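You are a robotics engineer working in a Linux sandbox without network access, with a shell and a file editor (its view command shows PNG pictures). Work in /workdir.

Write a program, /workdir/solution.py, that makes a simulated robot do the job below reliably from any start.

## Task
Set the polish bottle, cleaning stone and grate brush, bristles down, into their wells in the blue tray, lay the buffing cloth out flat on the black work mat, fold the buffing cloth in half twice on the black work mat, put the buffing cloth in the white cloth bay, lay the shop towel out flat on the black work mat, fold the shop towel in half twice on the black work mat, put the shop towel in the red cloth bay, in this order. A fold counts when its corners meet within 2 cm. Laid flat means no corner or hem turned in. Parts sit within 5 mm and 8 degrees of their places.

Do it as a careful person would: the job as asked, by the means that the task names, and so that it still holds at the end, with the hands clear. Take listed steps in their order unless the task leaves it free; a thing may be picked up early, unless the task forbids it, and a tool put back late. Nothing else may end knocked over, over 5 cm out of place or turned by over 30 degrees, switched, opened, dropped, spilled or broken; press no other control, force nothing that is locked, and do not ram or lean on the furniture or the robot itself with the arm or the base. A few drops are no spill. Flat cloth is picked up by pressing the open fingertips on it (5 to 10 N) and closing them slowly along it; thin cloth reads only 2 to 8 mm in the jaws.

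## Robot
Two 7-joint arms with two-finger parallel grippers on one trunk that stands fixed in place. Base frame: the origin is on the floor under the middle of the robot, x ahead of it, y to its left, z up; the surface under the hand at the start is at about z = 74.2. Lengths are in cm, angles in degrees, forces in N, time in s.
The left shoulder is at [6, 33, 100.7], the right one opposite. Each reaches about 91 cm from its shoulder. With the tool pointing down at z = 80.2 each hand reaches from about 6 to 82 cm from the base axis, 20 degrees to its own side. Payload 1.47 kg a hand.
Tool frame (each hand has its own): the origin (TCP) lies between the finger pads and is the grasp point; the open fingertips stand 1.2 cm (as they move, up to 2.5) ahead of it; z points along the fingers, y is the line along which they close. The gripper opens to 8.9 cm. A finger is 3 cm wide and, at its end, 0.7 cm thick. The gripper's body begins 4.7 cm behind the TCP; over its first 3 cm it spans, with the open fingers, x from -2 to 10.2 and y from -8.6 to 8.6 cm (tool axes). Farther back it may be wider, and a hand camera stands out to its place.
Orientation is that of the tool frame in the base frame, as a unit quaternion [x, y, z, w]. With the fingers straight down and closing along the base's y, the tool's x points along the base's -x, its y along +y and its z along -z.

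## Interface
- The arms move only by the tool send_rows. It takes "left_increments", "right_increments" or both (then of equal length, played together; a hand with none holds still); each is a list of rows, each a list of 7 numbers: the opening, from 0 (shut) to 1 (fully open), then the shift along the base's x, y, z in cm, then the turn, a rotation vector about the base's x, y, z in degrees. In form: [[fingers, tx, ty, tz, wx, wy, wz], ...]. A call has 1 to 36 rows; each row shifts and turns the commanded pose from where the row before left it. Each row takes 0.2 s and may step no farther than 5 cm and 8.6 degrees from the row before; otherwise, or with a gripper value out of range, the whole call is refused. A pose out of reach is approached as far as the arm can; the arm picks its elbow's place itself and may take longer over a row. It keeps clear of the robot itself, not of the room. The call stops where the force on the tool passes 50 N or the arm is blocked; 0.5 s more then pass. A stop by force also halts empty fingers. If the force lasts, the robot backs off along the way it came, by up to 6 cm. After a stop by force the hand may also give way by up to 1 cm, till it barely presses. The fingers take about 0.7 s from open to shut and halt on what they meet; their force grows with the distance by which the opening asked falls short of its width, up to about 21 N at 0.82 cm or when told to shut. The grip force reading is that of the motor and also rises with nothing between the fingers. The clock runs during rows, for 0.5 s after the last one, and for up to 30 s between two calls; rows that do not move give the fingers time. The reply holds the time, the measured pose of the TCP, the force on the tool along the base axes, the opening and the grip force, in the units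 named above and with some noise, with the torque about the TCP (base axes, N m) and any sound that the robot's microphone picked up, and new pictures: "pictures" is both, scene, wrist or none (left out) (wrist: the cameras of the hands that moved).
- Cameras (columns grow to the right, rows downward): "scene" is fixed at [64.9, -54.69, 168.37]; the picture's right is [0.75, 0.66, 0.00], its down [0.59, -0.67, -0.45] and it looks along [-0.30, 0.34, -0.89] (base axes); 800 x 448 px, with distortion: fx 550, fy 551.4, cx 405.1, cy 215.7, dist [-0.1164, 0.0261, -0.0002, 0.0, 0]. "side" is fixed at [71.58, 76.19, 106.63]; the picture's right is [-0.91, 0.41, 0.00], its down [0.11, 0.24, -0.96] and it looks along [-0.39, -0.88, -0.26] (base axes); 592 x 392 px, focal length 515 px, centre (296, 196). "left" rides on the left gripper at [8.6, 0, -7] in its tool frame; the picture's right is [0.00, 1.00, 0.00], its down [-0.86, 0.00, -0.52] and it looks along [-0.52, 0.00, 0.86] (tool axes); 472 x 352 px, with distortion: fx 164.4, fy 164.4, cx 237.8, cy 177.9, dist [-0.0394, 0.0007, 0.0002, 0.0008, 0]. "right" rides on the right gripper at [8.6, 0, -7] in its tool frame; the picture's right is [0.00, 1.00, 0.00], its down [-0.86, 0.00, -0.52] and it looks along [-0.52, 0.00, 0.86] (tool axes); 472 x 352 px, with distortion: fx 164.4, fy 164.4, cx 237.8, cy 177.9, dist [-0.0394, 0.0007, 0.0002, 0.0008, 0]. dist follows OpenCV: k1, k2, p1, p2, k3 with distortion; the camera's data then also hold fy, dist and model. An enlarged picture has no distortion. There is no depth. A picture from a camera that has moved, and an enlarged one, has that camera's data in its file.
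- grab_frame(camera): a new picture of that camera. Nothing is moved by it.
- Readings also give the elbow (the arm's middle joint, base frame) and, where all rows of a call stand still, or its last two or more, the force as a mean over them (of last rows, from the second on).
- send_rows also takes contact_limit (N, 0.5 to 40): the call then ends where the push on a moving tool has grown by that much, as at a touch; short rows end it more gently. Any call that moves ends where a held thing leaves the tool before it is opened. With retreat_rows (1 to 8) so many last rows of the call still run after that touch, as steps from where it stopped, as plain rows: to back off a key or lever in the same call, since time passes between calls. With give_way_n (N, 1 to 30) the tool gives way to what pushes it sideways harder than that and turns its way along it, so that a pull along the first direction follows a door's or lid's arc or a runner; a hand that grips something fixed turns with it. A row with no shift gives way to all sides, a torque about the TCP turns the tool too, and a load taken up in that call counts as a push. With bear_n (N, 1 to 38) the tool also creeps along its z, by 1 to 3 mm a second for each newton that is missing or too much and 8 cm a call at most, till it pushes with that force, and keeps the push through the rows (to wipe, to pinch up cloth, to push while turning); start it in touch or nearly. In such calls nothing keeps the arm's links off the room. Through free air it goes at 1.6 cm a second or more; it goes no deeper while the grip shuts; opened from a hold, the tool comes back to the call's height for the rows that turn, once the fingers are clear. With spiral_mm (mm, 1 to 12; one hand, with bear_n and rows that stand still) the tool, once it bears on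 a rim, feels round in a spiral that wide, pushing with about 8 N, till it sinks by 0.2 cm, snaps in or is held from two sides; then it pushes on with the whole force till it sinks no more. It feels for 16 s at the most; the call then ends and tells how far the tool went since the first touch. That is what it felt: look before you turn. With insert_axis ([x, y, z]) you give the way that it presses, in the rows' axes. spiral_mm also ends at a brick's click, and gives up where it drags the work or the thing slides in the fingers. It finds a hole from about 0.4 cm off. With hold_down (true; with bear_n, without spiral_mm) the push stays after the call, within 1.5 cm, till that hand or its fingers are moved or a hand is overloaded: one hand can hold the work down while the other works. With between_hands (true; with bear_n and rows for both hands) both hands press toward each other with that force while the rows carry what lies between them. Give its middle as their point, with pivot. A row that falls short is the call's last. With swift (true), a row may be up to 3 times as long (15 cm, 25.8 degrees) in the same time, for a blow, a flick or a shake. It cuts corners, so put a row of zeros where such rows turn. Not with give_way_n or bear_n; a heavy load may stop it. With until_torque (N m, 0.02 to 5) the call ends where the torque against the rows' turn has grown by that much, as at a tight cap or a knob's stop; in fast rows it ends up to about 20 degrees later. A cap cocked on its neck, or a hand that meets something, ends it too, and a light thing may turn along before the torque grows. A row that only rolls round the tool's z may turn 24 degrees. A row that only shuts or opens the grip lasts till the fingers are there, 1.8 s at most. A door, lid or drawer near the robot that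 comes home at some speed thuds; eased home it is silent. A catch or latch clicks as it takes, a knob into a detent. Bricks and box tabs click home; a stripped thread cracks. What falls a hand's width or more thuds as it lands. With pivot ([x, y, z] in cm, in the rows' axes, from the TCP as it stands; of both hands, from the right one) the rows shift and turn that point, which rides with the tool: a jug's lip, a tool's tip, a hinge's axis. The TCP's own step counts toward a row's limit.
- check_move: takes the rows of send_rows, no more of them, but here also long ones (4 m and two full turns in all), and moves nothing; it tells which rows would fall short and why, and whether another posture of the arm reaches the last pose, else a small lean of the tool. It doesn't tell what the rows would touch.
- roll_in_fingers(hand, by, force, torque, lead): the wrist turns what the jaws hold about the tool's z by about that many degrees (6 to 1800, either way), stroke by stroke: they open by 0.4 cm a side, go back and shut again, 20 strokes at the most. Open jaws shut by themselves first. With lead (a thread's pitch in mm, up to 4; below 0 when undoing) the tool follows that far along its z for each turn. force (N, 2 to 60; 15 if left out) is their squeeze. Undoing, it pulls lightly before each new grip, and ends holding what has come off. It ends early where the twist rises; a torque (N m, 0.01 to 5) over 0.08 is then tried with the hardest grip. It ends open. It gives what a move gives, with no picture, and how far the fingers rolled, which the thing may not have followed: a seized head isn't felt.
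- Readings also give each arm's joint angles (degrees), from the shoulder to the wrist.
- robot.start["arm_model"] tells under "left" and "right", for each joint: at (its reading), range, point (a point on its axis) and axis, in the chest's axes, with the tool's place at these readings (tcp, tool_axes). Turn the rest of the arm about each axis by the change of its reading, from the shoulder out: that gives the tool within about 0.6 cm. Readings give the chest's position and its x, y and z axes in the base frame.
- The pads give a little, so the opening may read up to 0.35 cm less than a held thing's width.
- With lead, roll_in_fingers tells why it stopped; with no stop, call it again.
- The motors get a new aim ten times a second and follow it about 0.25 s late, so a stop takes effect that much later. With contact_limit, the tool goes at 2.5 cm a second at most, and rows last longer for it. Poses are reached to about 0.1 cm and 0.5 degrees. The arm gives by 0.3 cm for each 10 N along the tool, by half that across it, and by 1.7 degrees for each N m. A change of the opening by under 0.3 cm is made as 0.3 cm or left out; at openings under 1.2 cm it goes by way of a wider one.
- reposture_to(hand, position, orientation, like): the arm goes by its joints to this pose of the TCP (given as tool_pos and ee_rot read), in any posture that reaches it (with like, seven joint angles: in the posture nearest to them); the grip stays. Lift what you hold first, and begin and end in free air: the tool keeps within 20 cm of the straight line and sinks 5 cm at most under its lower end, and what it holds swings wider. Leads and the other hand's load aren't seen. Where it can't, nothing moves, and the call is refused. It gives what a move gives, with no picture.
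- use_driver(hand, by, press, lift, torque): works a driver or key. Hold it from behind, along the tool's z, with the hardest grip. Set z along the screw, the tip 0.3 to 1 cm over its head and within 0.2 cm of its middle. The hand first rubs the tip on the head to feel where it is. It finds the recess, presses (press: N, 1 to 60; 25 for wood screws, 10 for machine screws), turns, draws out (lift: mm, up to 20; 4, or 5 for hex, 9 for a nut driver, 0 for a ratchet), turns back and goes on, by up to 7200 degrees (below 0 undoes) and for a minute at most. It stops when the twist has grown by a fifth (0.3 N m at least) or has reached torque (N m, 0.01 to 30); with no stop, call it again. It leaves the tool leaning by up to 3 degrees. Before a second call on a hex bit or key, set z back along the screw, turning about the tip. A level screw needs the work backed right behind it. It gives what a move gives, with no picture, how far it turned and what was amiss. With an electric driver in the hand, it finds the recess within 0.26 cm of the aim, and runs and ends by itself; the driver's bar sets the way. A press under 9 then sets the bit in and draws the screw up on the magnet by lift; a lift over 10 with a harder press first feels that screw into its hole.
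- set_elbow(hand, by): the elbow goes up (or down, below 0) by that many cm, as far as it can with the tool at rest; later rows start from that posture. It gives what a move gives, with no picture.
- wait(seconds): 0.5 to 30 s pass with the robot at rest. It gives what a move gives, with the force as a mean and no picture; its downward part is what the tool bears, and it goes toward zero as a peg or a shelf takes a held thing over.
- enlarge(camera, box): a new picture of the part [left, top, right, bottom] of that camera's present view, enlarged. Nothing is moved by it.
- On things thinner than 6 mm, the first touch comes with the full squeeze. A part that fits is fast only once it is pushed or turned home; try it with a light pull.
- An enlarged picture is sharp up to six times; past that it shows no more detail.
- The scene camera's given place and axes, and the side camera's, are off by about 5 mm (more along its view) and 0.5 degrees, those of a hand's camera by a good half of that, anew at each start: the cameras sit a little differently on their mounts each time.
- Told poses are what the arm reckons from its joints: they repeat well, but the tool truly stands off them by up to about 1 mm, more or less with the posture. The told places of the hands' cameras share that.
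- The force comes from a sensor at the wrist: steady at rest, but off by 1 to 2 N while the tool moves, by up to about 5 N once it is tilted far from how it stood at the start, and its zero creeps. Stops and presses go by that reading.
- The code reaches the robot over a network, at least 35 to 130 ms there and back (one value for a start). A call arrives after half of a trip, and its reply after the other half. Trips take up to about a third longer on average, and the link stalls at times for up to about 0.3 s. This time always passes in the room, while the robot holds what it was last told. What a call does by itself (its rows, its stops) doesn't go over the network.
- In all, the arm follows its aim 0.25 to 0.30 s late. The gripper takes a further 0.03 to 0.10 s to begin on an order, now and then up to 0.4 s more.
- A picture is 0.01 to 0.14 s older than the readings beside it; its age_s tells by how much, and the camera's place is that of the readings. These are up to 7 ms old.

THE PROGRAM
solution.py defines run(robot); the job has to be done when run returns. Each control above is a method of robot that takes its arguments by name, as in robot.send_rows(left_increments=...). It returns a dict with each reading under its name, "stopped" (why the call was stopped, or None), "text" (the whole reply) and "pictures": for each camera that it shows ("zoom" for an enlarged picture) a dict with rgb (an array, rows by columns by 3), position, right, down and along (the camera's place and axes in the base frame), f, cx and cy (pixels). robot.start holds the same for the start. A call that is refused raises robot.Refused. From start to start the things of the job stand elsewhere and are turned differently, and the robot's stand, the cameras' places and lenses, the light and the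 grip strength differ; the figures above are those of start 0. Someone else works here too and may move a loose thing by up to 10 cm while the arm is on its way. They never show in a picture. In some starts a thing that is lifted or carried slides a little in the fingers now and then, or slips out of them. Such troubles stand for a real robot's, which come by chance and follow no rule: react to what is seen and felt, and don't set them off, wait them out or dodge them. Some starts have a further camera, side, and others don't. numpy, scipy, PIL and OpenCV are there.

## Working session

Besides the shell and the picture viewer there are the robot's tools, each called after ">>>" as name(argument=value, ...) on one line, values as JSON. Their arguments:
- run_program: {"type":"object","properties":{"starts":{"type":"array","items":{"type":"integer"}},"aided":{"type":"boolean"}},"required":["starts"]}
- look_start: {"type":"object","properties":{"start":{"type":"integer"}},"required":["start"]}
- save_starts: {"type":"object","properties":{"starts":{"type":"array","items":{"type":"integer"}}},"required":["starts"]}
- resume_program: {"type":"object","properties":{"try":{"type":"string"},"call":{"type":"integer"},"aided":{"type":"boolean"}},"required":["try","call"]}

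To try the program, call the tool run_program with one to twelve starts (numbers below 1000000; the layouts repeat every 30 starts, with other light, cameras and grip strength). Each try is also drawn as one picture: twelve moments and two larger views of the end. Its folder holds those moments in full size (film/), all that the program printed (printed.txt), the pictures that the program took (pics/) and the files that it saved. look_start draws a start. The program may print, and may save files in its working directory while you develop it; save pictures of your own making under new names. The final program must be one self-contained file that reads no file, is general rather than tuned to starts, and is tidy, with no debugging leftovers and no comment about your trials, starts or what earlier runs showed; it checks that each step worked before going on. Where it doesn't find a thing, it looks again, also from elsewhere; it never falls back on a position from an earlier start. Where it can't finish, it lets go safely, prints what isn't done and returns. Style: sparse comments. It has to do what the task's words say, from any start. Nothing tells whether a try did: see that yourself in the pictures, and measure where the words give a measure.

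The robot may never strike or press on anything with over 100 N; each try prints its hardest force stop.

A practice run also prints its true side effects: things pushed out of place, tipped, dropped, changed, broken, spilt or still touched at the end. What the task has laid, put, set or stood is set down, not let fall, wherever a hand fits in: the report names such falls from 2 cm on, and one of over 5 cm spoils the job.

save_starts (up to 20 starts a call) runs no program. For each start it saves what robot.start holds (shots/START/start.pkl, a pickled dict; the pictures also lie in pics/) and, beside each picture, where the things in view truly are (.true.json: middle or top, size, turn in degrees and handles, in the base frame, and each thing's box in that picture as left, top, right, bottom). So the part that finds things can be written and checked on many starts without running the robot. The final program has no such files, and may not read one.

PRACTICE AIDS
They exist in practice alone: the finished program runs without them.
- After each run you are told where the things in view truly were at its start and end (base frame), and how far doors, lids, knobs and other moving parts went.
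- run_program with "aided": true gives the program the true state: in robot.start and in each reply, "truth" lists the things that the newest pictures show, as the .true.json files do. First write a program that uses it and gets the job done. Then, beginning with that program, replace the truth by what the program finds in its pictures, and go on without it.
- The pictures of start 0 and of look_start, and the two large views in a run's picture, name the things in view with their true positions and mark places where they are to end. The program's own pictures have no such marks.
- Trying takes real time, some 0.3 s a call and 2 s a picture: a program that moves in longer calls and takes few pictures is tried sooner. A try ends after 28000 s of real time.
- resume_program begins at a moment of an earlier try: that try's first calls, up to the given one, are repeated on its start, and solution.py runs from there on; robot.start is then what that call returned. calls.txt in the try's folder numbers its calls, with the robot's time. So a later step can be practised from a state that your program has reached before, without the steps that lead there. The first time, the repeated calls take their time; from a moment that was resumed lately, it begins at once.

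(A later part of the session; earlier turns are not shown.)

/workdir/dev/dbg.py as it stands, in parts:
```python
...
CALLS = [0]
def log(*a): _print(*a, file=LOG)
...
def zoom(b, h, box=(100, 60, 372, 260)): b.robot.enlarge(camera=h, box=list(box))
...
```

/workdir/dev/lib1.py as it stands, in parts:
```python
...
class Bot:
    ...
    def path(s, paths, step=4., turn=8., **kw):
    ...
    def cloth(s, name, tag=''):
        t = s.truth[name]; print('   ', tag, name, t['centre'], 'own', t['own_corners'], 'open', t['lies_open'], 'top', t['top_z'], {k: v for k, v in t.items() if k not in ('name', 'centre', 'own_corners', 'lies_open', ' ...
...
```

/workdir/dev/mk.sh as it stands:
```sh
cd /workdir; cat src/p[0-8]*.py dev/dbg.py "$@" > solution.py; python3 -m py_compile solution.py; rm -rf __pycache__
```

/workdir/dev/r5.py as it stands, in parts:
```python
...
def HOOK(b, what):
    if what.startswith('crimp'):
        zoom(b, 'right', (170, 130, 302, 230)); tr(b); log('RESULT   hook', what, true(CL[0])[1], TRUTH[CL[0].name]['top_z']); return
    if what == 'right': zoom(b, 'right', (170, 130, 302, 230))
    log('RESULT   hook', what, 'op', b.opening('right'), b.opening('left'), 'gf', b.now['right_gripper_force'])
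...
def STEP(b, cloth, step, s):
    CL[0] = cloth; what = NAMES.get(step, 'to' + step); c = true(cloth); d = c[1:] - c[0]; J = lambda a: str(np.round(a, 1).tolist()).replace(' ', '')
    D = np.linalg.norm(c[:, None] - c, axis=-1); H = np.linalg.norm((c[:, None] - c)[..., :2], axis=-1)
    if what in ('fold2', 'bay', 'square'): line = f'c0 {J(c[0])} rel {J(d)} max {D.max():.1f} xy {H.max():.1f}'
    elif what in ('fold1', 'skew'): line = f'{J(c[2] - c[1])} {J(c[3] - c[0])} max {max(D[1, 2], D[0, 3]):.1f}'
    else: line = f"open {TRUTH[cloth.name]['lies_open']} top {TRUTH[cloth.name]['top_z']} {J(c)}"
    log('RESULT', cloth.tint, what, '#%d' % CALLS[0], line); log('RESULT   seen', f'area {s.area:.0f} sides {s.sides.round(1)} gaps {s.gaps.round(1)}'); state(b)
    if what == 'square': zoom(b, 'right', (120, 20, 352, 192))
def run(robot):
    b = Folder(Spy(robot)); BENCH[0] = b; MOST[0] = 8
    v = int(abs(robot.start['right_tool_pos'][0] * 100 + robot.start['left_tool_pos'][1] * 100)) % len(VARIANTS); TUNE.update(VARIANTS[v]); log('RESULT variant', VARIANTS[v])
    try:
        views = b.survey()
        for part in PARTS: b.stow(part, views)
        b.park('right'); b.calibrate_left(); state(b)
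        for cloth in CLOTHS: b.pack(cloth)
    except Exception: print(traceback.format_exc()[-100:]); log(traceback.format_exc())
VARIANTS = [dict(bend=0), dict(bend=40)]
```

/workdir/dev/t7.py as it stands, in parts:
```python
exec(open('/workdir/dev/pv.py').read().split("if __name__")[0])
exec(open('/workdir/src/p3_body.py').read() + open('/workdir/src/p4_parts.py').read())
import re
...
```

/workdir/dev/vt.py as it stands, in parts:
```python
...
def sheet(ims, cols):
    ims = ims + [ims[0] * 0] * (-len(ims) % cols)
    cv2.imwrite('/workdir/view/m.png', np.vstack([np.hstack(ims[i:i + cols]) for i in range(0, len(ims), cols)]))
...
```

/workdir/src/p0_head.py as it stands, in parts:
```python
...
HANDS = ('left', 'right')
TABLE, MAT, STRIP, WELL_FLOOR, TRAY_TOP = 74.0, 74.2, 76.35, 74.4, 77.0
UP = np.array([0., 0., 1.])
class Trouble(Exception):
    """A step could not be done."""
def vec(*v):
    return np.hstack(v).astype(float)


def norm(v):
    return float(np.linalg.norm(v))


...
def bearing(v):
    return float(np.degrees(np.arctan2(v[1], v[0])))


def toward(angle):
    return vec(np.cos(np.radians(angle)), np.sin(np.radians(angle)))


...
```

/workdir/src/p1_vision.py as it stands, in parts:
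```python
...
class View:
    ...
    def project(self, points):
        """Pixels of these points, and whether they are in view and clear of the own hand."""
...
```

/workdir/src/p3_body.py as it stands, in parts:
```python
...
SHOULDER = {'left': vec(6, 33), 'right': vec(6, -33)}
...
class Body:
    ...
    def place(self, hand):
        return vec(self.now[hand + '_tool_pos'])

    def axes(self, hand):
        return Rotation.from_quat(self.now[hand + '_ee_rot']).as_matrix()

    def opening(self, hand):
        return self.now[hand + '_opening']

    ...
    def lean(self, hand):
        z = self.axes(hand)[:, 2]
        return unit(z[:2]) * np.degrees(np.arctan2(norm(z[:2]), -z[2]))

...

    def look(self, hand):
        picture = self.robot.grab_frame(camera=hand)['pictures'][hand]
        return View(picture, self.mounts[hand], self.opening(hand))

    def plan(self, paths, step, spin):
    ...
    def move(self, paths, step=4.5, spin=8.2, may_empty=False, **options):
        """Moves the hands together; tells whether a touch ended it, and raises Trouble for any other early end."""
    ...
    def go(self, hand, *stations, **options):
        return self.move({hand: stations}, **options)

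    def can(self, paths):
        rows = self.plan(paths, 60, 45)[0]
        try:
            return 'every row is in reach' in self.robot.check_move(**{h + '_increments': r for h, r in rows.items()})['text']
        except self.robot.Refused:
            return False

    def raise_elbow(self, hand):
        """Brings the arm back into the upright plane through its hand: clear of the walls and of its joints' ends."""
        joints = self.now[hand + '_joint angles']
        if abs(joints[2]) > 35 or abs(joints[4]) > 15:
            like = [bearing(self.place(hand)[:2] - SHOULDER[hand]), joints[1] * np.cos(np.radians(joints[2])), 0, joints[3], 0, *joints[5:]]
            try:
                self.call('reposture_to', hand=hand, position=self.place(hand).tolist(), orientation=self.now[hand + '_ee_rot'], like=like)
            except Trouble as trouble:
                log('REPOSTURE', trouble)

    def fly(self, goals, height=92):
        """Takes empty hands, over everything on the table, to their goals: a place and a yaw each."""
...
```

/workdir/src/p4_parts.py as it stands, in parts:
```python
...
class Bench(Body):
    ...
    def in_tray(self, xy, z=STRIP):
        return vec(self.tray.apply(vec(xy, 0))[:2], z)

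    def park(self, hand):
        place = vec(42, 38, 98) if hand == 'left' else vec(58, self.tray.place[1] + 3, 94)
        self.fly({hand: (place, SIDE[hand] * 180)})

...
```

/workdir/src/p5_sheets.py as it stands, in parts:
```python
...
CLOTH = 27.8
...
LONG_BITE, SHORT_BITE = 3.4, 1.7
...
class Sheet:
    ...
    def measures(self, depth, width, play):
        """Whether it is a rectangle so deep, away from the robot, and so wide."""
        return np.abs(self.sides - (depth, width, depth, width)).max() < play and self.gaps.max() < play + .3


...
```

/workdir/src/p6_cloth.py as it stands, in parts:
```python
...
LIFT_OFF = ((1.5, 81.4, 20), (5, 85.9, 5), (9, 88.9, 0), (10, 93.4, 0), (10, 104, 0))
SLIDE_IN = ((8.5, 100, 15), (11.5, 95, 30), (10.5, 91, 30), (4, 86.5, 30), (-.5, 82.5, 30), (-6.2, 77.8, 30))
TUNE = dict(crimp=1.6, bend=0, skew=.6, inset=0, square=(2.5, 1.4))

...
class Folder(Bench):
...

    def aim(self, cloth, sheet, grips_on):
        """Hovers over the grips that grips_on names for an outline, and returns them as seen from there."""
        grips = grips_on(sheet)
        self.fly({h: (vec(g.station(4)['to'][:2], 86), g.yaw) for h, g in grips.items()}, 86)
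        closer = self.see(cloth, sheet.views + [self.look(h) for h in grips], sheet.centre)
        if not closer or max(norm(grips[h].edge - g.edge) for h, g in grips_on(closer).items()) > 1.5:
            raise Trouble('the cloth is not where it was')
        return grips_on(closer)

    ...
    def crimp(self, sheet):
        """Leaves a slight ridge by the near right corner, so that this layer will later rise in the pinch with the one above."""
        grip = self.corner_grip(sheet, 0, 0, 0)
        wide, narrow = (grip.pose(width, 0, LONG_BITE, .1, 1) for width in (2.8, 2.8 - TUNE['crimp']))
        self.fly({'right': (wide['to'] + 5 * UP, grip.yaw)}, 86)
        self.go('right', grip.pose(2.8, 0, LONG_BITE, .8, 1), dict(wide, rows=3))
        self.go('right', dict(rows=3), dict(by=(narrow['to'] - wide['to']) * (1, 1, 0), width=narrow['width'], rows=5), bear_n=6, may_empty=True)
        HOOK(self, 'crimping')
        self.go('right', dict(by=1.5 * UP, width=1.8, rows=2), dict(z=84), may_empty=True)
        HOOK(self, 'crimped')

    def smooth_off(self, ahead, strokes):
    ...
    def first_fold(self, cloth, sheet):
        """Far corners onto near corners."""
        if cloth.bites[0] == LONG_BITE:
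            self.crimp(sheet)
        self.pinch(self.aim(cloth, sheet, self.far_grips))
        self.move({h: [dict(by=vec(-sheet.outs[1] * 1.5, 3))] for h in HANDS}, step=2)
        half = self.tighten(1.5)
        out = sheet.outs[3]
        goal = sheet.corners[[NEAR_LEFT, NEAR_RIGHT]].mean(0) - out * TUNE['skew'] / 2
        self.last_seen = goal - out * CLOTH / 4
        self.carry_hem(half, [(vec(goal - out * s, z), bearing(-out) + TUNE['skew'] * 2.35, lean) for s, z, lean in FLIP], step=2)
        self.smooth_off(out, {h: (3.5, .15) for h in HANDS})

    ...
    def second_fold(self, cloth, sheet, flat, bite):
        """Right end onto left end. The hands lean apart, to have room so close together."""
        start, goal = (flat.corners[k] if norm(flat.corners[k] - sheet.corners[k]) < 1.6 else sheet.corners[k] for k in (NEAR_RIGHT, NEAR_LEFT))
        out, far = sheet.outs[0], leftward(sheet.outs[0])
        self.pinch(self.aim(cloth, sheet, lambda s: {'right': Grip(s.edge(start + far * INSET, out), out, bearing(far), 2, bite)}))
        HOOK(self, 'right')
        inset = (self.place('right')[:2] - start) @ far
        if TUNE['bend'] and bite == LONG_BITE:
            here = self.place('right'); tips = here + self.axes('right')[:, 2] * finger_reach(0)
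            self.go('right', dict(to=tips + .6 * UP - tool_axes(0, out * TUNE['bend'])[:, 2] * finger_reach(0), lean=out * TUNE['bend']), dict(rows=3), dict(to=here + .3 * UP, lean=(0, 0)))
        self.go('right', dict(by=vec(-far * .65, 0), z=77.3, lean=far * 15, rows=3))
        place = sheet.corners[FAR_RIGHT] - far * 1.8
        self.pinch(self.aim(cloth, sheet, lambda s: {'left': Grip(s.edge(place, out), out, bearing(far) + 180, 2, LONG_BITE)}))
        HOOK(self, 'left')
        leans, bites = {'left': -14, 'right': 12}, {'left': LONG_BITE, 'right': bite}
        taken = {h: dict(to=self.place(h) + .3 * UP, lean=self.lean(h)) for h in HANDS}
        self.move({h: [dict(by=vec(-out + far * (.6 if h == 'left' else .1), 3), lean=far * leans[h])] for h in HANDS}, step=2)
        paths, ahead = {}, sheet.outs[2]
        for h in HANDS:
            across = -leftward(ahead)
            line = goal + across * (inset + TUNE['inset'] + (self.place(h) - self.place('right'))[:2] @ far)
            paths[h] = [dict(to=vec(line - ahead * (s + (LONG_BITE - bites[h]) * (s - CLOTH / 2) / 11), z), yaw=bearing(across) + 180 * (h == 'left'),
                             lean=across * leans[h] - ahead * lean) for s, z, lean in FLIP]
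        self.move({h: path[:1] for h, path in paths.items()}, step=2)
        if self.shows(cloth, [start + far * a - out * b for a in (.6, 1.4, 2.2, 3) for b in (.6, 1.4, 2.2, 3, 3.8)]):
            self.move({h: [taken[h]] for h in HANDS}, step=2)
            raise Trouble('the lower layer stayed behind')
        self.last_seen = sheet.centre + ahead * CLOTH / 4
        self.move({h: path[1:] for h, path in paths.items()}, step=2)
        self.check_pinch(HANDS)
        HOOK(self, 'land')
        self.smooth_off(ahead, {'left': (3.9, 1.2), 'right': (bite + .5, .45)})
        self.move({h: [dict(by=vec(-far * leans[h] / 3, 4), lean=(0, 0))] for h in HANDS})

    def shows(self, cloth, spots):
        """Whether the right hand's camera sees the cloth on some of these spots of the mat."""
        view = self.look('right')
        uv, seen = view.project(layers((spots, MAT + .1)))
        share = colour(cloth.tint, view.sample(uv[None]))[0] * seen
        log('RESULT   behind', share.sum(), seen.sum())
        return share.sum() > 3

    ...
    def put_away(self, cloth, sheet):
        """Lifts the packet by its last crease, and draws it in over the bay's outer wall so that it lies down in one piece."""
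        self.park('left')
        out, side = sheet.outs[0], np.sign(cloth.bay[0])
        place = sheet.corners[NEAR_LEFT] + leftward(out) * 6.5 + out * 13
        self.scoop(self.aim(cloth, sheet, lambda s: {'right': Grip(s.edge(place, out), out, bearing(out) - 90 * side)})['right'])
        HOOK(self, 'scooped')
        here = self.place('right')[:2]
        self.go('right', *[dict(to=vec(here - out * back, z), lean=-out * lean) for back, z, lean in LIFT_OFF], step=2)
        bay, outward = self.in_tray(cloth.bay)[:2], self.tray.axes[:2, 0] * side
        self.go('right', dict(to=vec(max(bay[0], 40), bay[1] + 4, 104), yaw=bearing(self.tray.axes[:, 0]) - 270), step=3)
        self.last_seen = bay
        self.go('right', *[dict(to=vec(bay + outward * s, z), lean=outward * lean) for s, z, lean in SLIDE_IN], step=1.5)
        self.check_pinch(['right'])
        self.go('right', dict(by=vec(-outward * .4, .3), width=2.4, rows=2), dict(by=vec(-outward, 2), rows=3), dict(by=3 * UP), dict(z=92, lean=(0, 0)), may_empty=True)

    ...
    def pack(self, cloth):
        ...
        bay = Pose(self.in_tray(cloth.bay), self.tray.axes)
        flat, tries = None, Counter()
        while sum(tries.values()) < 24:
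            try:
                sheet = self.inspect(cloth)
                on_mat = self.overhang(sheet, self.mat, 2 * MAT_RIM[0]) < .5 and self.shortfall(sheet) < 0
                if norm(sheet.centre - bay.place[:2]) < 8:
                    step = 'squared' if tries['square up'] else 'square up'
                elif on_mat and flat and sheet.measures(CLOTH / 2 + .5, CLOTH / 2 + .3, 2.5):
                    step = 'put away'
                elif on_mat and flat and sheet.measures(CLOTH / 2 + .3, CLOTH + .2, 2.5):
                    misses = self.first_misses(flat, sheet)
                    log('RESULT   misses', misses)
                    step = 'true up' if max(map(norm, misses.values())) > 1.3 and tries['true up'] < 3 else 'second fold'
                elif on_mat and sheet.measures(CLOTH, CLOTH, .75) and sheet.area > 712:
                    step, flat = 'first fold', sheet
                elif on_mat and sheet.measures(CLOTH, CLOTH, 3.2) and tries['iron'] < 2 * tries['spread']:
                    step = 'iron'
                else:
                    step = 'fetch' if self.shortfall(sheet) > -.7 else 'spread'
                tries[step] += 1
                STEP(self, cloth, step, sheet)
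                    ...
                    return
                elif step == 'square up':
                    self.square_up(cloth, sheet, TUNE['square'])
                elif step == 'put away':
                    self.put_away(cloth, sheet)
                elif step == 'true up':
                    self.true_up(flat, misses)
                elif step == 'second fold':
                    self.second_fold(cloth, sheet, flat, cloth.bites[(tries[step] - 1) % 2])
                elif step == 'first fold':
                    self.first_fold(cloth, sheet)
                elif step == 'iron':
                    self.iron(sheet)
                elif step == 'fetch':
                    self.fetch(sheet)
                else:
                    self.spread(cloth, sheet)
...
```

```bash
cd /workdir; cp src/p6_cloth.py dev/p6_096.py; python3 - <<'F'
import re
p = 'src/p6_cloth.py'; s = open(p).read()
def rep(a, b, n=1):
    global s
    assert s.count(a) >= 1, a
    s = s.replace(a, b) if n == 0 else s.replace(a, b, n)
rep("SLIDE_IN = ((8.5, 100, 15), (11.5, 95, 30),", "SLIDE_IN = ((4, 99, 30), (11.5, 95, 30),")
rep("TUNE = dict(crimp=1.6, bend=0, skew=.6, inset=0, square=(2.5, 1.4))", "TUNE = dict(crimp=1.6, skew=.6, inset=.4, square=(2.2, 1.2))")
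rep("""    def aim(self, cloth, sheet, grips_on):
        \"\"\"Hovers over the grips that grips_on names for an outline, and returns them as seen from there.\"\"\"
        grips = grips_on(sheet)
""", """    def close_up(self, hand, spot):
        \"\"\"An enlarged picture of this spot, taken from straight above it.\"\"\"
        yaw = {'left': 270, 'right': -90 if spot[1] > self.tray.place[1] + 9 else -290}[hand]
        self.fly({hand: (vec(spot + 8.6 * toward(yaw), 92), yaw)}, 90)
        picture = self.call_camera('enlarge', hand, box=[180, 36, 296, 122])
        return View(picture, self.mounts[hand])

    def aim(self, cloth, sheet, grips_on, play=1.5):
        \"\"\"Hovers over the grips that grips_on names for an outline, and returns them as seen from there.\"\"\"
        grips = grips_on(sheet)
        if len(grips) > 1 and norm(grips['left'].edge - grips['right'].edge) < 18:
            raise Trouble('there is no room for both hands on the cloth')
""")
rep("grips_on(closer).items()) > 1.5:", "grips_on(closer).items()) > play:")
rep("""        HOOK(self, 'crimping')
""", "")
rep("""        HOOK(self, 'crimped')
""", "")
rep("""        if cloth.bites[0] == LONG_BITE:
            self.crimp(sheet)
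""", """        self.crimp(sheet)
""")
a = s.index("        if TUNE['bend']"); b = s.index("        self.go('right', dict(by=vec(-far * .65")
s = s[:a] + """        if self.shows(cloth, [start + far * a - out * b for a in (.8, 1.4, 2, 2.6) for b in (.3, .7, 1.1, 1.5)]):
            raise Trouble('the lower layer stayed behind')
""" + s[b:]
rep("bearing(far) + 180, 2, LONG_BITE)}))", "bearing(far) + 180, 2, LONG_BITE)}, 4))")
rep("""        taken = {h: dict(to=self.place(h) + .3 * UP, lean=self.lean(h)) for h in HANDS}
""", "")
a = s.index("        self.move({h: path[:1] for h, path in paths.items()}, step=2)"); b = s.index("        self.last_seen = sheet.centre + ahead")
s = s[:a] + s[b:]
rep("self.move({h: path[1:] for h, path in paths.items()}, step=2)", "self.move(paths, step=2)")
rep("""        view = self.look('right')
        uv, seen""", """        view = View(self.call_camera('grab_frame', 'right'), self.mounts['right'])
        uv, seen""")
rep("""        bay, outward = self.in_tray(cloth.bay)[:2], self.tray.axes[:2, 0] * side
        self.go('right', dict(to=vec(max(bay[0], 40), bay[1] + 4, 104), yaw=bearing(self.tray.axes[:, 0]) - 270), step=3)
        self.last_seen = bay
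        self.go('right', *[dict(to=vec(bay + outward * s, z), lean=outward * lean) for s, z, lean in SLIDE_IN], step=1.5)
""", """        self.go('right', dict(yaw=min(self.yaw('right'), -130)))
        self.raise_elbow('right')
        bay, outward = self.in_tray(cloth.bay)[:2], self.tray.axes[:2, 0] * side
        self.go('right', dict(to=vec(max(bay[0], 40), bay[1], 104), yaw=bearing(self.tray.axes[:, 0]) - 270), step=3)
        self.raise_elbow('right', 8)
        self.last_seen = bay
        tilt = side * toward(np.clip(bearing(bay - SHOULDER['right']), -4, 4))
        self.go('right', *[dict(to=vec(bay + outward * s, z), lean=tilt * lean) for s, z, lean in SLIDE_IN], step=1.5)
""")
rep("cloth.bites[(tries[step] - 1) % 2])", "LONG_BITE)")
rep("step = 'true up' if max(map(norm, misses.values())) > 1.3 and tries['true up'] < 3 else 'second fold'", "step = 'second fold'")
rep("elif on_mat and flat and sheet.measures(CLOTH / 2 + .5, CLOTH / 2 + .3, 2.5):", "elif on_mat and flat and 160 < sheet.area < 240:")
open(p, 'w').write(s)
p = 'src/p3_body.py'; s = open(p).read()
rep("""    def look(self, hand):
        picture = self.robot.grab_frame(camera=hand)['pictures'][hand]
        return View(picture, self.mounts[hand], self.opening(hand))
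""", """    def call_camera(self, control, hand, **arguments):
        return next(iter(getattr(self.robot, control)(camera=hand, **arguments)['pictures'].values()))

    def look(self, hand):
        return View(self.call_camera('grab_frame', hand), self.mounts[hand], self.opening(hand))
""")
rep("def raise_elbow(self, hand):", "def raise_elbow(self, hand, play=35):")
rep("abs(joints[2]) > 35 or abs(joints[4]) > 15", "abs(joints[2]) > play or abs(joints[4]) > min(play, 15)")
a = s.index("    def can(self"); b = s.index("    def raise_elbow"); s = s[:a] + s[b:]
open(p, 'w').write(s)
p = 'dev/r5.py'; s = open(p).read()
rep("    if what == 'square': zoom(b, 'right', (120, 20, 352, 192))\n", """    def shot(h, spot): b.close_up(h, spot); log('CLOSE', cloth.tint, what, h, CALLS[0], spot.round(2).tolist(), s.outs.round(3).tolist(), s.corners.round(2).tolist())
    if what == 'fold1':
        b.fly({h: (vec(s.corners[k] + 8.6 * toward(-90), 92), y) for h, k, y in (('right', 0, -90), ('left', 3, 270))}, 90)
        shot('right', s.corners[0]); shot('left', s.corners[3])
    if what == 'fold2': b.park('left'); shot('right', s.corners[3])
    if what in ('bay', 'square'): shot('right', s.corners[(s.corners.sum(1) * np.sign(cloth.bay[0])).argmax()])
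""")
rep("VARIANTS = [dict(bend=0), dict(bend=40)]", "VARIANTS = [dict()]")
rep("MOST[0] = 8", "MOST[0] = 5")
open('dev/r6.py', 'w').write(s)
F
sh dev/mk.sh dev/r6.py; grep -n "self.can(" src/*.py; sed -n '/def second_fold/,/def shows/p' src/p6_cloth.py
```

```text
    def second_fold(self, cloth, sheet, flat, bite):
        """Right end onto left end. The hands lean apart, to have room so close together."""
        start, goal = (flat.corners[k] if norm(flat.corners[k] - sheet.corners[k]) < 1.6 else sheet.corners[k] for k in (NEAR_RIGHT, NEAR_LEFT))
        out, far = sheet.outs[0], leftward(sheet.outs[0])
        self.pinch(self.aim(cloth, sheet, lambda s: {'right': Grip(s.edge(start + far * INSET, out), out, bearing(far), 2, bite)}))
        HOOK(self, 'right')
        inset = (self.place('right')[:2] - start) @ far
        if self.shows(cloth, [start + far * a - out * b for a in (.8, 1.4, 2, 2.6) for b in (.3, .7, 1.1, 1.5)]):
            raise Trouble('the lower layer stayed behind')
        self.go('right', dict(by=vec(-far * .65, 0), z=77.3, lean=far * 15, rows=3))
        place = sheet.corners[FAR_RIGHT] - far * 1.8
        self.pinch(self.aim(cloth, sheet, lambda s: {'left': Grip(s.edge(place, out), out, bearing(far) + 180, 2, LONG_BITE)}, 4))
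        HOOK(self, 'left')
        leans, bites = {'left': -14, 'right': 12}, {'left': LONG_BITE, 'right': bite}
        self.move({h: [dict(by=vec(-out + far * (.6 if h == 'left' else .1), 3), lean=far * leans[h])] for h in HANDS}, step=2)
        paths, ahead = {}, sheet.outs[2]
        for h in HANDS:
            across = -leftward(ahead)
            line = goal + across * (inset + TUNE['inset'] + (self.place(h) - self.place('right'))[:2] @ far)
            paths[h] = [dict(to=vec(line - ahead * (s + (LONG_BITE - bites[h]) * (s - CLOTH / 2) / 11), z), yaw=bearing(across) + 180 * (h == 'left'),
                             lean=across * leans[h] - ahead * lean) for s, z, lean in FLIP]
        self.last_seen = sheet.centre + ahead * CLOTH / 4
        self.move(paths, step=2)
        self.check_pinch(HANDS)
        HOOK(self, 'land')
        self.smooth_off(ahead, {'left': (3.9, 1.2), 'right': (bite + .5, .45)})
        self.move({h: [dict(by=vec(-far * leans[h] / 3, 4), lean=(0, 0))] for h in HANDS})

    def shows(self, cloth, spots):
```

```bash
cd /workdir; python3 - <<'F'
p = 'src/p6_cloth.py'; s = open(p).read()
a = s.index("        yaw = {'left': 270, 'right': -90 if"); b = s.index("    def aim(self")
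s = s[:a] + """        yaw = 270 if hand == 'left' else -90 if spot[1] > self.tray.place[1] + 9 else -270
        self.fly({hand: (vec(max(spot[0], 30), spot[1] + 8.6 * toward(yaw)[1], 92), yaw)}, 90)
        pixel = np.maximum(self.look(hand).project(vec(spot, MAT + 1))[0], (58, 43))
        return View(self.call_camera('enlarge', hand, box=[int(v) for v in vec(pixel - (58, 43), pixel + (58, 43))]), self.mounts[hand])

""" + s[b:]
open(p, 'w').write(s)
p = 'dev/r6.py'; s = open(p).read()
s = s.replace("vec(s.corners[k] + 8.6 * toward(-90), 92)", "vec(max(s.corners[k][0], 30), s.corners[k][1] - 8.6, 92)")
open(p, 'w').write(s)
F
sh dev/mk.sh dev/r6.py
```

```text
(no output)
```

>>> run_program(starts=[1,9,4,16,3,0,13,8,10,14,19,26], aided=true)

```text
start 1: the program ran to its end; ended at 663 s after 376 calls; force stops 0; side effects: none; picture: runs/097_start1/film.png
truly, at the start (base frame, cm): polish bottle middle [43.7, 3.0, 80.1], turned -26.0 degrees; cleaning stone middle [37.0, -5.3, 76.3], turned 163.0 degrees; grate brush middle [52.6, -4.1, 76.1], turned 173.0 degrees; buffing cloth middle [30.0, 30.7, 74.5], its own corners [[19.8, 44.4, 74.1], [20.4, 18.2, 74.1], [39.2, 16.7, 74.1], [40.4, 42.9, 74.1]], 64% lying open; black work mat top [40.6, -1.1, 74.2], turned -90.0 degrees; white cloth bay top [31.6, -35.3, 74.3], turned -90.0 degrees; shop towel middle [53.9, 38.5, 74.8], its own corners [[45.8, 51.4, 74.1], [42.3, 25.4, 74.1], [64.4, 26.4, 74.1], [64.1, 52.2, 74.1]], 61% lying open; red cloth bay top [49.6, -35.3, 74.3], turned -90.0 degrees; care kit tray middle [40.6, -32.1, 75.5], turned -90.0 degrees; polish carton middle [80.2, 44.1, 80.5], turned -88.0 degrees
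truly, at the end (base frame, cm): polish bottle middle [27.9, -22.7, 80.3], turned -25.0 degrees; cleaning stone middle [36.5, -22.5, 76.5], turned 90.0 degrees; grate brush middle [50.0, -22.5, 76.3], turned 90.0 degrees; buffing cloth middle [30.9, -35.3, 74.8], its own corners [[23.9, -42.9, 74.5], [24.6, -41.4, 75.9], [24.2, -40.6, 75.5], [24.2, -41.9, 75.0]], 26% lying open; black work mat top [40.6, -1.1, 74.2], turned -90.0 degrees; white cloth bay top [31.6, -35.3, 74.3], turned -90.0 degrees; shop towel middle [50.6, -35.5, 75.0], its own corners [[57.3, -29.7, 74.5], [56.7, -29.1, 75.0], [58.3, -29.5, 75.2], [58.3, -30.1, 75.1]], 28% lying open; red cloth bay top [49.6, -35.3, 74.3], turned -90.0 degrees; care kit tray middle [40.6, -32.1, 75.5], turned -90.0 degrees; polish carton middle [80.2, 44.1, 80.5], turned -88.0 degrees
grate brush: stopped in row 15 (right hand): the held thing left the tool; the commanded pose is now the measu
grate brush: stopped in row 3 (right hand): the held thing left the tool; the commanded pose is now the measur

start 9: the program ran to its end; ended at 534 s after 310 calls; force stops 0; side effects: none; picture: runs/097_start9/film.png
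truly, at the start (base frame, cm): polish bottle middle [46.0, 8.9, 80.1], turned 34.0 degrees; cleaning stone middle [59.8, 9.8, 76.3], turned 100.0 degrees; grate brush middle [42.6, -1.7, 76.1], turned 109.0 degrees; buffing cloth middle [35.0, 39.1, 74.6], its own corners [[24.5, 52.5, 74.1], [26.0, 26.3, 74.1], [44.7, 25.4, 74.1], [44.8, 51.5, 74.1]], 62% lying open; black work mat top [45.6, 3.9, 74.2], turned -90.0 degrees; white cloth bay top [36.6, -30.3, 74.3], turned -90.0 degrees; shop towel middle [61.6, 38.3, 74.8], its own corners [[51.3, 49.6, 74.1], [52.5, 23.3, 74.2], [74.0, 28.2, 74.1], [69.1, 53.6, 74.1]], 60% lying open; red cloth bay top [54.6, -30.3, 74.3], turned -90.0 degrees; care kit tray middle [45.6, -27.1, 75.5], turned -90.0 degrees
truly, at the end (base frame, cm): polish bottle middle [32.8, -17.4, 80.3], turned 34.0 degrees; cleaning stone middle [41.4, -17.5, 76.5], turned 90.0 degrees; grate brush middle [54.9, -17.5, 76.3], turned 90.0 degrees; buffing cloth middle [35.9, -31.0, 74.9], its own corners [[29.1, -38.2, 74.5], [29.8, -37.6, 75.8], [29.3, -36.8, 75.9], [29.0, -37.2, 74.9]], 26% lying open; black work mat top [45.6, 3.9, 74.2], turned -90.0 degrees; white cloth bay top [36.6, -30.3, 74.3], turned -90.0 degrees; shop towel middle [55.3, -29.6, 74.9], its own corners [[61.8, -23.2, 74.5], [61.1, -23.4, 75.2], [63.0, -23.5, 74.9], [63.1, -22.7, 74.9]], 28% lying open; red cloth bay top [54.6, -30.3, 74.3], turned -90.0 degrees; care kit tray middle [45.6, -27.1, 75.5], turned -90.0 degrees

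start 4: the program ran to its end; ended at 358 s after 192 calls; force stops 0; side effects: buff cloth is still touched; picture: runs/097_start4/film.png
truly, at the start (base frame, cm): polish bottle middle [56.8, -22.2, 80.1], turned -102.0 degrees; cleaning stone middle [62.2, -15.7, 76.3], turned 70.0 degrees; grate brush middle [44.0, -12.4, 76.1], turned -144.0 degrees; buffing cloth middle [40.4, 25.0, 74.6], its own corners [[29.4, 38.0, 74.1], [31.9, 11.9, 74.1], [50.7, 11.8, 74.1], [49.8, 37.8, 74.1]], 62% lying open; black work mat top [50.6, -11.1, 74.2], turned -90.0 degrees; white cloth bay top [41.6, -45.3, 74.3], turned -90.0 degrees; shop towel middle [66.2, 22.2, 74.8], its own corners [[58.3, 35.3, 74.1], [54.2, 9.5, 74.2], [76.5, 10.0, 74.1], [76.7, 35.6, 74.1]], 61% lying open; red cloth bay top [59.6, -45.3, 74.3], turned -90.0 degrees; care kit tray middle [50.6, -42.1, 75.5], turned -90.0 degrees
truly, at the end (base frame, cm): polish bottle middle [37.8, -32.6, 80.3], turned -103.0 degrees; cleaning stone middle [46.5, -32.5, 76.5], turned 90.0 degrees; grate brush middle [60.0, -32.7, 76.4], turned -91.0 degrees; buffing cloth middle [39.5, -40.5, 77.6], its own corners [[34.3, -54.3, 74.9], [37.6, -47.8, 75.9], [35.1, -27.7, 82.5], [42.8, -43.7, 74.5]], 35% lying open; black work mat top [50.6, -11.1, 74.2], turned -90.0 degrees; white cloth bay top [41.6, -45.3, 74.3], turned -90.0 degrees; shop towel middle [66.2, 22.2, 74.8], its own corners [[58.3, 35.3, 74.1], [54.2, 9.5, 74.2], [76.5, 10.0, 74.1], [76.7, 35.6, 74.1]], 61% lying open; red cloth bay top [59.6, -45.3, 74.3], turned -90.0 degrees; care kit tray middle [50.6, -42.1, 75.5], turned -90.0 degrees
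buffing cloth: the cloth is not where it was
buffing cloth: a hand fell short of its place
buffing cloth: a hand fell short of its place

start 16: the program ran to its end; ended at 564 s after 333 calls; force stops 0; side effects: none; picture: runs/097_start16/film.png
truly, at the start (base frame, cm): polish bottle middle [27.2, 10.8, 80.1], turned 85.0 degrees; cleaning stone middle [30.1, -8.2, 76.3], turned -154.0 degrees; grate brush middle [45.7, -10.5, 76.1], turned -119.0 degrees; buffing cloth middle [29.9, 32.8, 74.5], its own corners [[18.2, 45.6, 74.1], [21.8, 19.4, 74.1], [40.4, 19.8, 74.1], [38.9, 45.9, 74.1]], 64% lying open; black work mat top [40.6, -1.1, 74.2], turned -90.0 degrees; white cloth bay top [31.6, -35.3, 74.3], turned -90.0 degrees; shop towel middle [56.3, 35.7, 74.8], its own corners [[51.8, 50.2, 74.1], [41.9, 25.9, 74.2], [63.5, 21.4, 74.1], [69.6, 46.4, 74.1]], 61% lying open; red cloth bay top [49.6, -35.3, 74.3], turned -90.0 degrees; care kit tray middle [40.6, -32.1, 75.5], turned -90.0 degrees
truly, at the end (base frame, cm): polish bottle middle [27.9, -22.6, 80.3], turned 82.0 degrees; cleaning stone middle [36.6, -22.6, 76.5], turned 90.0 degrees; grate brush middle [50.1, -22.4, 76.3], turned -90.0 degrees; buffing cloth middle [30.3, -35.2, 74.8], its own corners [[23.9, -42.1, 74.7], [24.4, -41.9, 75.9], [23.2, -41.3, 75.7], [23.8, -41.1, 74.7]], 27% lying open; black work mat top [40.6, -1.1, 74.2], turned -90.0 degrees; white cloth bay top [31.6, -35.3, 74.3], turned -90.0 degrees; shop towel middle [50.6, -35.8, 74.9], its own corners [[57.0, -29.6, 74.5], [56.2, -29.5, 75.4], [58.0, -29.5, 74.9], [58.1, -29.1, 74.8]], 29% lying open; red cloth bay top [49.6, -35.3, 74.3], turned -90.0 degrees; care kit tray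 middle [40.6, -32.1, 75.5], turned -90.0 degrees; polish carton middle [80.2, 44.1, 80.5], turned -88.0 degrees
cleaning stone: stopped in row 8 (right hand): the held thing left the tool; the commanded pose is now the mea

start 3: the program ran to its end; ended at 606 s after 348 calls; force stops 0; side effects: none; picture: runs/097_start3/film.png
truly, at the start (base frame, cm): polish bottle middle [64.3, -3.0, 80.1], turned 178.0 degrees; cleaning stone middle [56.7, 7.2, 76.3], turned 52.0 degrees; grate brush middle [49.4, -6.0, 76.1], turned 103.0 degrees; buffing cloth middle [47.0, 32.6, 74.6], its own corners [[36.5, 46.2, 74.1], [38.3, 19.6, 74.1], [56.9, 19.1, 74.1], [56.5, 45.3, 74.1]], 62% lying open; black work mat top [55.6, -1.1, 74.2], turned -90.0 degrees; white cloth bay top [46.6, -35.3, 74.3], turned -90.0 degrees; shop towel middle [73.2, 37.6, 74.8], its own corners [[62.5, 48.4, 74.1], [64.8, 22.3, 74.1], [86.0, 28.1, 74.1], [80.1, 53.2, 74.1]], 61% lying open; red cloth bay top [64.6, -35.3, 74.3], turned -90.0 degrees; care kit tray middle [55.6, -32.1, 75.5], turned -90.0 degrees
truly, at the end (base frame, cm): polish bottle middle [42.9, -22.4, 80.3], turned 178.0 degrees; cleaning stone middle [51.6, -22.5, 76.5], turned 90.0 degrees; grate brush middle [65.3, -22.6, 76.4], turned 90.0 degrees; buffing cloth middle [45.5, -35.0, 74.9], its own corners [[39.0, -42.0, 74.5], [40.1, -41.4, 76.1], [38.9, -41.6, 75.9], [39.0, -41.4, 74.7]], 26% lying open; black work mat top [55.6, -1.1, 74.2], turned -90.0 degrees; white cloth bay top [46.5, -35.3, 74.3], turned -90.0 degrees; shop towel middle [65.2, -35.2, 75.0], its own corners [[71.8, -28.4, 74.5], [61.7, -38.6, 76.3], [73.2, -29.3, 75.7], [73.2, -28.4, 74.7]], 29% lying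 open; red cloth bay top [64.5, -35.3, 74.3], turned -90.0 degrees; care kit tray middle [55.5, -32.1, 75.5], turned -90.0 degrees
grate brush: the fingers met something on the way down

start 0: the program ran to its end; ended at 472 s after 296 calls; force stops 0; side effects: none; picture: runs/097_start0/film.png
truly, at the start (base frame, cm): polish bottle middle [46.0, -0.5, 80.1], turned 168.0 degrees; cleaning stone middle [33.0, -6.5, 76.3], turned -17.0 degrees; grate brush middle [51.1, -21.3, 76.1], turned -60.0 degrees; buffing cloth middle [29.9, 26.3, 74.5], its own corners [[19.6, 39.8, 74.1], [20.8, 13.5, 74.1], [39.4, 12.4, 74.1], [40.0, 38.9, 74.1]], 64% lying open; black work mat top [40.6, -11.1, 74.2], turned -90.0 degrees; white cloth bay top [31.6, -45.3, 74.3], turned -90.0 degrees; shop towel middle [59.6, 26.7, 74.9], its own corners [[54.1, 40.9, 74.1], [45.8, 15.9, 74.2], [67.5, 12.9, 74.1], [72.2, 38.2, 74.1]], 61% lying open; red cloth bay top [49.6, -45.3, 74.3], turned -90.0 degrees; care kit tray middle [40.6, -42.1, 75.5], turned -90.0 degrees
truly, at the end (base frame, cm): polish bottle middle [27.8, -32.5, 80.3], turned 168.0 degrees; cleaning stone middle [36.5, -32.5, 76.5], turned -90.0 degrees; grate brush middle [50.0, -32.6, 76.3], turned -90.0 degrees; buffing cloth middle [30.6, -44.7, 75.0], its own corners [[26.2, -53.9, 74.5], [26.4, -48.9, 76.0], [23.1, -50.9, 74.5], [24.1, -52.3, 75.3]], 29% lying open; black work mat top [40.6, -11.1, 74.2], turned -90.0 degrees; white cloth bay top [31.6, -45.3, 74.3], turned -90.0 degrees; shop towel middle [33.9, -2.0, 74.8], its own corners [[27.7, 3.4, 74.3], [28.6, 4.7, 74.8], [26.9, 5.1, 74.3], [27.0, 3.1, 74.3]], 29% lying open; red cloth bay top [49.6, -45.3, 74.3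], turned -90.0 degrees; care kit tray middle [40.6, -42.1, 75.5], turned -90.0 degrees
shop towel: there is no room for both hands on the cloth
shop towel: there is no room for both hands on the cloth
shop towel: there is no room for both hands on the cloth

start 13: the program ran to its end; ended at 620 s after 350 calls; force stops 0; side effects: none; picture: runs/097_start13/film.png
truly, at the start (base frame, cm): polish bottle middle [55.4, -18.4, 80.1], turned -158.0 degrees; cleaning stone middle [53.7, -7.3, 76.3], turned 176.0 degrees; grate brush middle [38.1, -16.9, 76.1], turned 15.0 degrees; buffing cloth middle [39.8, 24.3, 74.6], its own corners [[29.1, 37.5, 74.1], [30.9, 11.4, 74.1], [49.6, 10.7, 74.1], [49.6, 36.8, 74.1]], 62% lying open; black work mat top [50.6, -11.1, 74.2], turned -90.0 degrees; white cloth bay top [41.6, -45.3, 74.3], turned -90.0 degrees; shop towel middle [65.2, 25.6, 74.8], its own corners [[56.7, 38.3, 74.1], [54.0, 12.2, 74.1], [76.0, 13.8, 74.1], [75.0, 39.5, 74.1]], 61% lying open; red cloth bay top [59.6, -45.3, 74.3], turned -90.0 degrees; care kit tray middle [50.6, -42.1, 75.5], turned -90.0 degrees
truly, at the end (base frame, cm): polish bottle middle [37.9, -32.5, 80.3], turned -158.0 degrees; cleaning stone middle [46.5, -32.5, 76.5], turned 90.0 degrees; grate brush middle [60.1, -32.6, 76.3], turned -90.0 degrees; buffing cloth middle [39.9, -45.1, 74.8], its own corners [[33.8, -52.4, 74.5], [34.1, -51.6, 75.9], [33.1, -51.4, 76.0], [33.3, -51.5, 74.9]], 27% lying open; black work mat top [50.6, -11.1, 74.2], turned -90.0 degrees; white cloth bay top [41.6, -45.3, 74.3], turned -90.0 degrees; shop towel middle [60.7, -46.3, 75.0], its own corners [[67.3, -40.1, 74.5], [67.1, -40.2, 75.2], [68.3,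 -40.5, 74.8], [67.9, -40.0, 74.8]], 28% lying open; red cloth bay top [59.6, -45.3, 74.3], turned -90.0 degrees; care kit tray middle [50.6, -42.1, 75.5], turned -90.0 degrees

start 8: the program ran to its end; ended at 559 s after 317 calls; force stops 0; side effects: none; picture: runs/097_start8/film.png
truly, at the start (base frame, cm): polish bottle middle [54.2, -4.1, 80.1], turned 105.0 degrees; cleaning stone middle [52.4, -17.3, 76.3], turned -41.0 degrees; grate brush middle [35.8, -12.0, 76.1], turned 14.0 degrees; buffing cloth middle [37.0, 22.6, 74.6], its own corners [[26.5, 36.2, 74.1], [28.3, 9.6, 74.1], [46.9, 9.1, 74.1], [46.5, 35.3, 74.1]], 62% lying open; black work mat top [45.6, -11.1, 74.2], turned -90.0 degrees; white cloth bay top [36.6, -45.3, 74.3], turned -90.0 degrees; shop towel middle [62.3, 23.3, 74.9], its own corners [[54.3, 36.2, 74.1], [50.6, 10.3, 74.2], [72.7, 11.2, 74.1], [72.6, 36.9, 74.1]], 61% lying open; red cloth bay top [54.6, -45.3, 74.3], turned -90.0 degrees; care kit tray middle [45.6, -42.1, 75.5], turned -90.0 degrees
truly, at the end (base frame, cm): polish bottle middle [32.8, -32.6, 80.3], turned 105.0 degrees; cleaning stone middle [41.5, -32.6, 76.5], turned -90.0 degrees; grate brush middle [55.0, -32.6, 76.3], turned 90.0 degrees; buffing cloth middle [35.9, -45.0, 74.8], its own corners [[28.9, -51.8, 74.9], [29.8, -51.2, 75.9], [29.2, -50.8, 75.7], [28.7, -50.7, 75.1]], 26% lying open; black work mat top [45.6, -11.1, 74.2], turned -90.0 degrees; white cloth bay top [36.5, -45.3, 74.3], turned -90.0 degrees; shop towel middle [55.5, -45.7, 74.9], its own corners [[62.0, -39.7, 74.5], [61.0, -39.3, 75.1], [62.8, -38.9, 75.0], [62.9, -38.9, 74.9]], 28% lying open; red cloth bay top [54.5, -45.3, 74.3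], turned -90.0 degrees; care kit tray middle [45.5, -42.1, 75.5], turned -90.0 degrees; gas valve middle [44.0, 76.1, 77.1], turned -90.0 degrees; gas valve middle [51.2, 76.1, 77.1], turned -90.0 degrees

start 10: the program ran to its end; ended at 551 s after 307 calls; force stops 0; side effects: none; picture: runs/097_start10/film.png
truly, at the start (base frame, cm): polish bottle middle [54.4, -2.2, 80.1], turned -38.0 degrees; cleaning stone middle [45.6, -12.7, 76.3], turned -79.0 degrees; grate brush middle [68.0, 2.0, 76.1], turned 46.0 degrees; buffing cloth middle [39.8, 32.7, 74.6], its own corners [[29.5, 46.2, 74.1], [30.7, 20.0, 74.1], [49.5, 19.0, 74.1], [49.7, 45.1, 74.1]], 63% lying open; black work mat top [50.6, -1.1, 74.2], turned -90.0 degrees; white cloth bay top [41.6, -35.3, 74.3], turned -90.0 degrees; shop towel middle [64.3, 35.2, 74.9], its own corners [[55.5, 47.7, 74.1], [53.2, 21.6, 74.2], [75.3, 23.6, 74.1], [73.8, 49.3, 74.1]], 61% lying open; red cloth bay top [59.6, -35.3, 74.3], turned -90.0 degrees; care kit tray middle [50.6, -32.1, 75.5], turned -90.0 degrees
truly, at the end (base frame, cm): polish bottle middle [37.8, -22.5, 80.3], turned -38.0 degrees; cleaning stone middle [46.5, -22.5, 76.5], turned -90.0 degrees; grate brush middle [60.0, -22.6, 76.3], turned 90.0 degrees; buffing cloth middle [41.1, -35.2, 74.9], its own corners [[33.8, -42.1, 74.5], [35.6, -40.8, 75.8], [34.3, -41.2, 75.7], [34.2, -41.7, 74.8]], 26% lying open; black work mat top [50.6, -1.1, 74.2], turned -90.0 degrees; white cloth bay top [41.5, -35.3, 74.3], turned -90.0 degrees; shop towel middle [60.5, -35.4, 75.0], its own corners [[67.2, -29.1, 74.5], [56.0, -37.7, 76.7], [68.1, -29.8, 76.4], [68.3, -29.8, 76.2]], 28% lying open; red cloth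 bay top [59.5, -35.3, 74.3], turned -90.0 degrees; care kit tray middle [50.5, -32.1, 75.5], turned -90.0 degrees

start 14: the program ran to its end; ended at 543 s after 312 calls; force stops 0; side effects: none; picture: runs/097_start14/film.png
truly, at the start (base frame, cm): polish bottle middle [48.1, -0.5, 80.1], turned 104.0 degrees; cleaning stone middle [65.7, -17.7, 76.3], turned -140.0 degrees; grate brush middle [50.8, -12.7, 76.1], turned -134.0 degrees; buffing cloth middle [42.0, 27.6, 74.6], its own corners [[31.5, 41.2, 74.1], [33.3, 14.6, 74.1], [51.9, 14.1, 74.1], [51.5, 40.3, 74.1]], 62% lying open; black work mat top [50.6, -6.1, 74.2], turned -90.0 degrees; white cloth bay top [41.6, -40.3, 74.3], turned -90.0 degrees; shop towel middle [67.3, 32.7, 74.9], its own corners [[59.7, 45.9, 74.1], [55.0, 20.2, 74.2], [77.2, 20.3, 74.1], [78.0, 45.9, 74.1]], 61% lying open; red cloth bay top [59.6, -40.3, 74.3], turned -90.0 degrees; care kit tray middle [50.6, -37.1, 75.5], turned -90.0 degrees
truly, at the end (base frame, cm): polish bottle middle [37.9, -27.5, 80.3], turned 103.0 degrees; cleaning stone middle [46.6, -27.6, 76.5], turned -90.0 degrees; grate brush middle [60.1, -27.6, 76.3], turned -90.0 degrees; buffing cloth middle [40.2, -40.0, 74.9], its own corners [[34.0, -46.9, 74.8], [34.3, -46.5, 75.9], [33.0, -45.8, 75.9], [32.8, -46.0, 75.1]], 28% lying open; black work mat top [50.6, -6.1, 74.2], turned -90.0 degrees; white cloth bay top [41.6, -40.3, 74.3], turned -90.0 degrees; shop towel middle [60.7, -41.4, 75.0], its own corners [[67.2, -35.0, 74.5], [66.8, -35.1, 75.1], [68.3, -35.6, 74.8], [67.8, -35.1, 74.8]], 28% lying open; red cloth bay top [59.6, -40.3, 74.3], turned -90.0 degrees; care kit tray middle [50.6, -37.1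, 75.5], turned -90.0 degrees

start 19: the program ran to its end; ended at 578 s after 337 calls; force stops 0; side effects: none; picture: runs/097_start19/film.png
truly, at the start (base frame, cm): polish bottle middle [31.0, -11.6, 80.1], turned 88.0 degrees; cleaning stone middle [50.3, -13.2, 76.3], turned -27.0 degrees; grate brush middle [39.0, 0.7, 76.1], turned 28.0 degrees; buffing cloth middle [32.0, 27.6, 74.6], its own corners [[21.5, 41.2, 74.1], [23.3, 14.6, 74.1], [41.9, 14.1, 74.1], [41.5, 40.3, 74.1]], 62% lying open; black work mat top [40.6, -6.1, 74.2], turned -90.0 degrees; white cloth bay top [31.6, -40.3, 74.3], turned -90.0 degrees; shop towel middle [55.8, 28.9, 74.8], its own corners [[48.4, 42.2, 74.1], [43.6, 16.5, 74.2], [65.8, 16.5, 74.1], [66.6, 42.2, 74.1]], 60% lying open; red cloth bay top [49.6, -40.3, 74.3], turned -90.0 degrees; care kit tray middle [40.6, -37.1, 75.5], turned -90.0 degrees
truly, at the end (base frame, cm): polish bottle middle [27.6, -27.5, 80.3], turned 87.0 degrees; cleaning stone middle [36.4, -27.5, 76.5], turned -90.0 degrees; grate brush middle [49.9, -27.6, 76.3], turned 90.0 degrees; buffing cloth middle [30.7, -39.5, 74.9], its own corners [[23.2, -45.5, 74.5], [24.2, -46.2, 75.8], [23.7, -45.8, 75.3], [23.3, -44.0, 74.8]], 27% lying open; black work mat top [40.6, -6.1, 74.2], turned -90.0 degrees; white cloth bay top [31.5, -40.3, 74.3], turned -90.0 degrees; shop towel middle [50.8, -40.7, 74.9], its own corners [[58.0, -34.9, 74.5], [55.0, -34.6, 75.0], [58.2, -34.3, 76.1], [58.2, -34.1, 75.6]], 29% lying open; red cloth bay top [49.5, -40.3, 74.3], turned -90.0 degrees; care kit tray middle [40.5, -37.1, 75.5], turned -90.0 degrees; polish carton middle [80.2, 39.1, 80.5], turned -88.0 degrees

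start 26: the program ran to its end; ended at 608 s after 334 calls; force stops 0; side effects: none; picture: runs/097_start26/film.png
truly, at the start (base frame, cm): polish bottle middle [43.4, -9.6, 80.1], turned 159.0 degrees; cleaning stone middle [39.0, -1.4, 76.3], turned -54.0 degrees; grate brush middle [51.3, 2.6, 76.1], turned -150.0 degrees; buffing cloth middle [29.6, 38.1, 74.6], its own corners [[18.9, 51.5, 74.1], [20.8, 25.2, 74.1], [39.6, 24.6, 74.1], [39.2, 50.8, 74.1]], 63% lying open; black work mat top [40.6, -1.1, 74.2], turned -90.0 degrees; white cloth bay top [31.6, -35.3, 74.3], turned -90.0 degrees; shop towel middle [57.1, 36.4, 74.8], its own corners [[51.2, 50.4, 74.1], [43.6, 25.3, 74.2], [65.5, 22.8, 74.1], [69.2, 48.4, 74.1]], 61% lying open; red cloth bay top [49.6, -35.3, 74.3], turned -90.0 degrees; care kit tray middle [40.6, -32.1, 75.5], turned -90.0 degrees
truly, at the end (base frame, cm): polish bottle middle [27.9, -22.5, 80.3], turned 159.0 degrees; cleaning stone middle [36.6, -22.5, 76.5], turned -90.0 degrees; grate brush middle [50.2, -22.4, 76.3], turned -90.0 degrees; buffing cloth middle [30.6, -34.1, 75.1], its own corners [[23.3, -38.9, 74.5], [24.0, -40.6, 75.5], [22.9, -39.8, 75.8], [22.9, -36.2, 75.2]], 26% lying open; black work mat top [40.6, -1.1, 74.2], turned -90.0 degrees; white cloth bay top [31.6, -35.3, 74.3], turned -90.0 degrees; shop towel middle [50.0, -35.5, 74.9], its own corners [[57.2, -29.5, 74.5], [45.9, -38.8, 76.9], [57.8, -29.0, 75.7], [58.3, -28.6, 74.9]], 28% lying open; red cloth bay top [49.6, -35.3, 74.3], turned -90.0 degrees; care kit tray middle [40.6, -32.1, 75.5], turned -90.0 degrees; polish carton middle [80.2, 44.1, 80.5], turned -88.0 degrees
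cleaning stone: stopped in row 10 (right hand): the held thing left the tool; the commanded pose is now the me
buffing cloth: stopped in row 5 (right hand): the arm was blocked (forearm on something outside); the commande
buffing cloth: stopped in row 2 (right hand): the arm was blocked; the commanded pose is now the measured one
```

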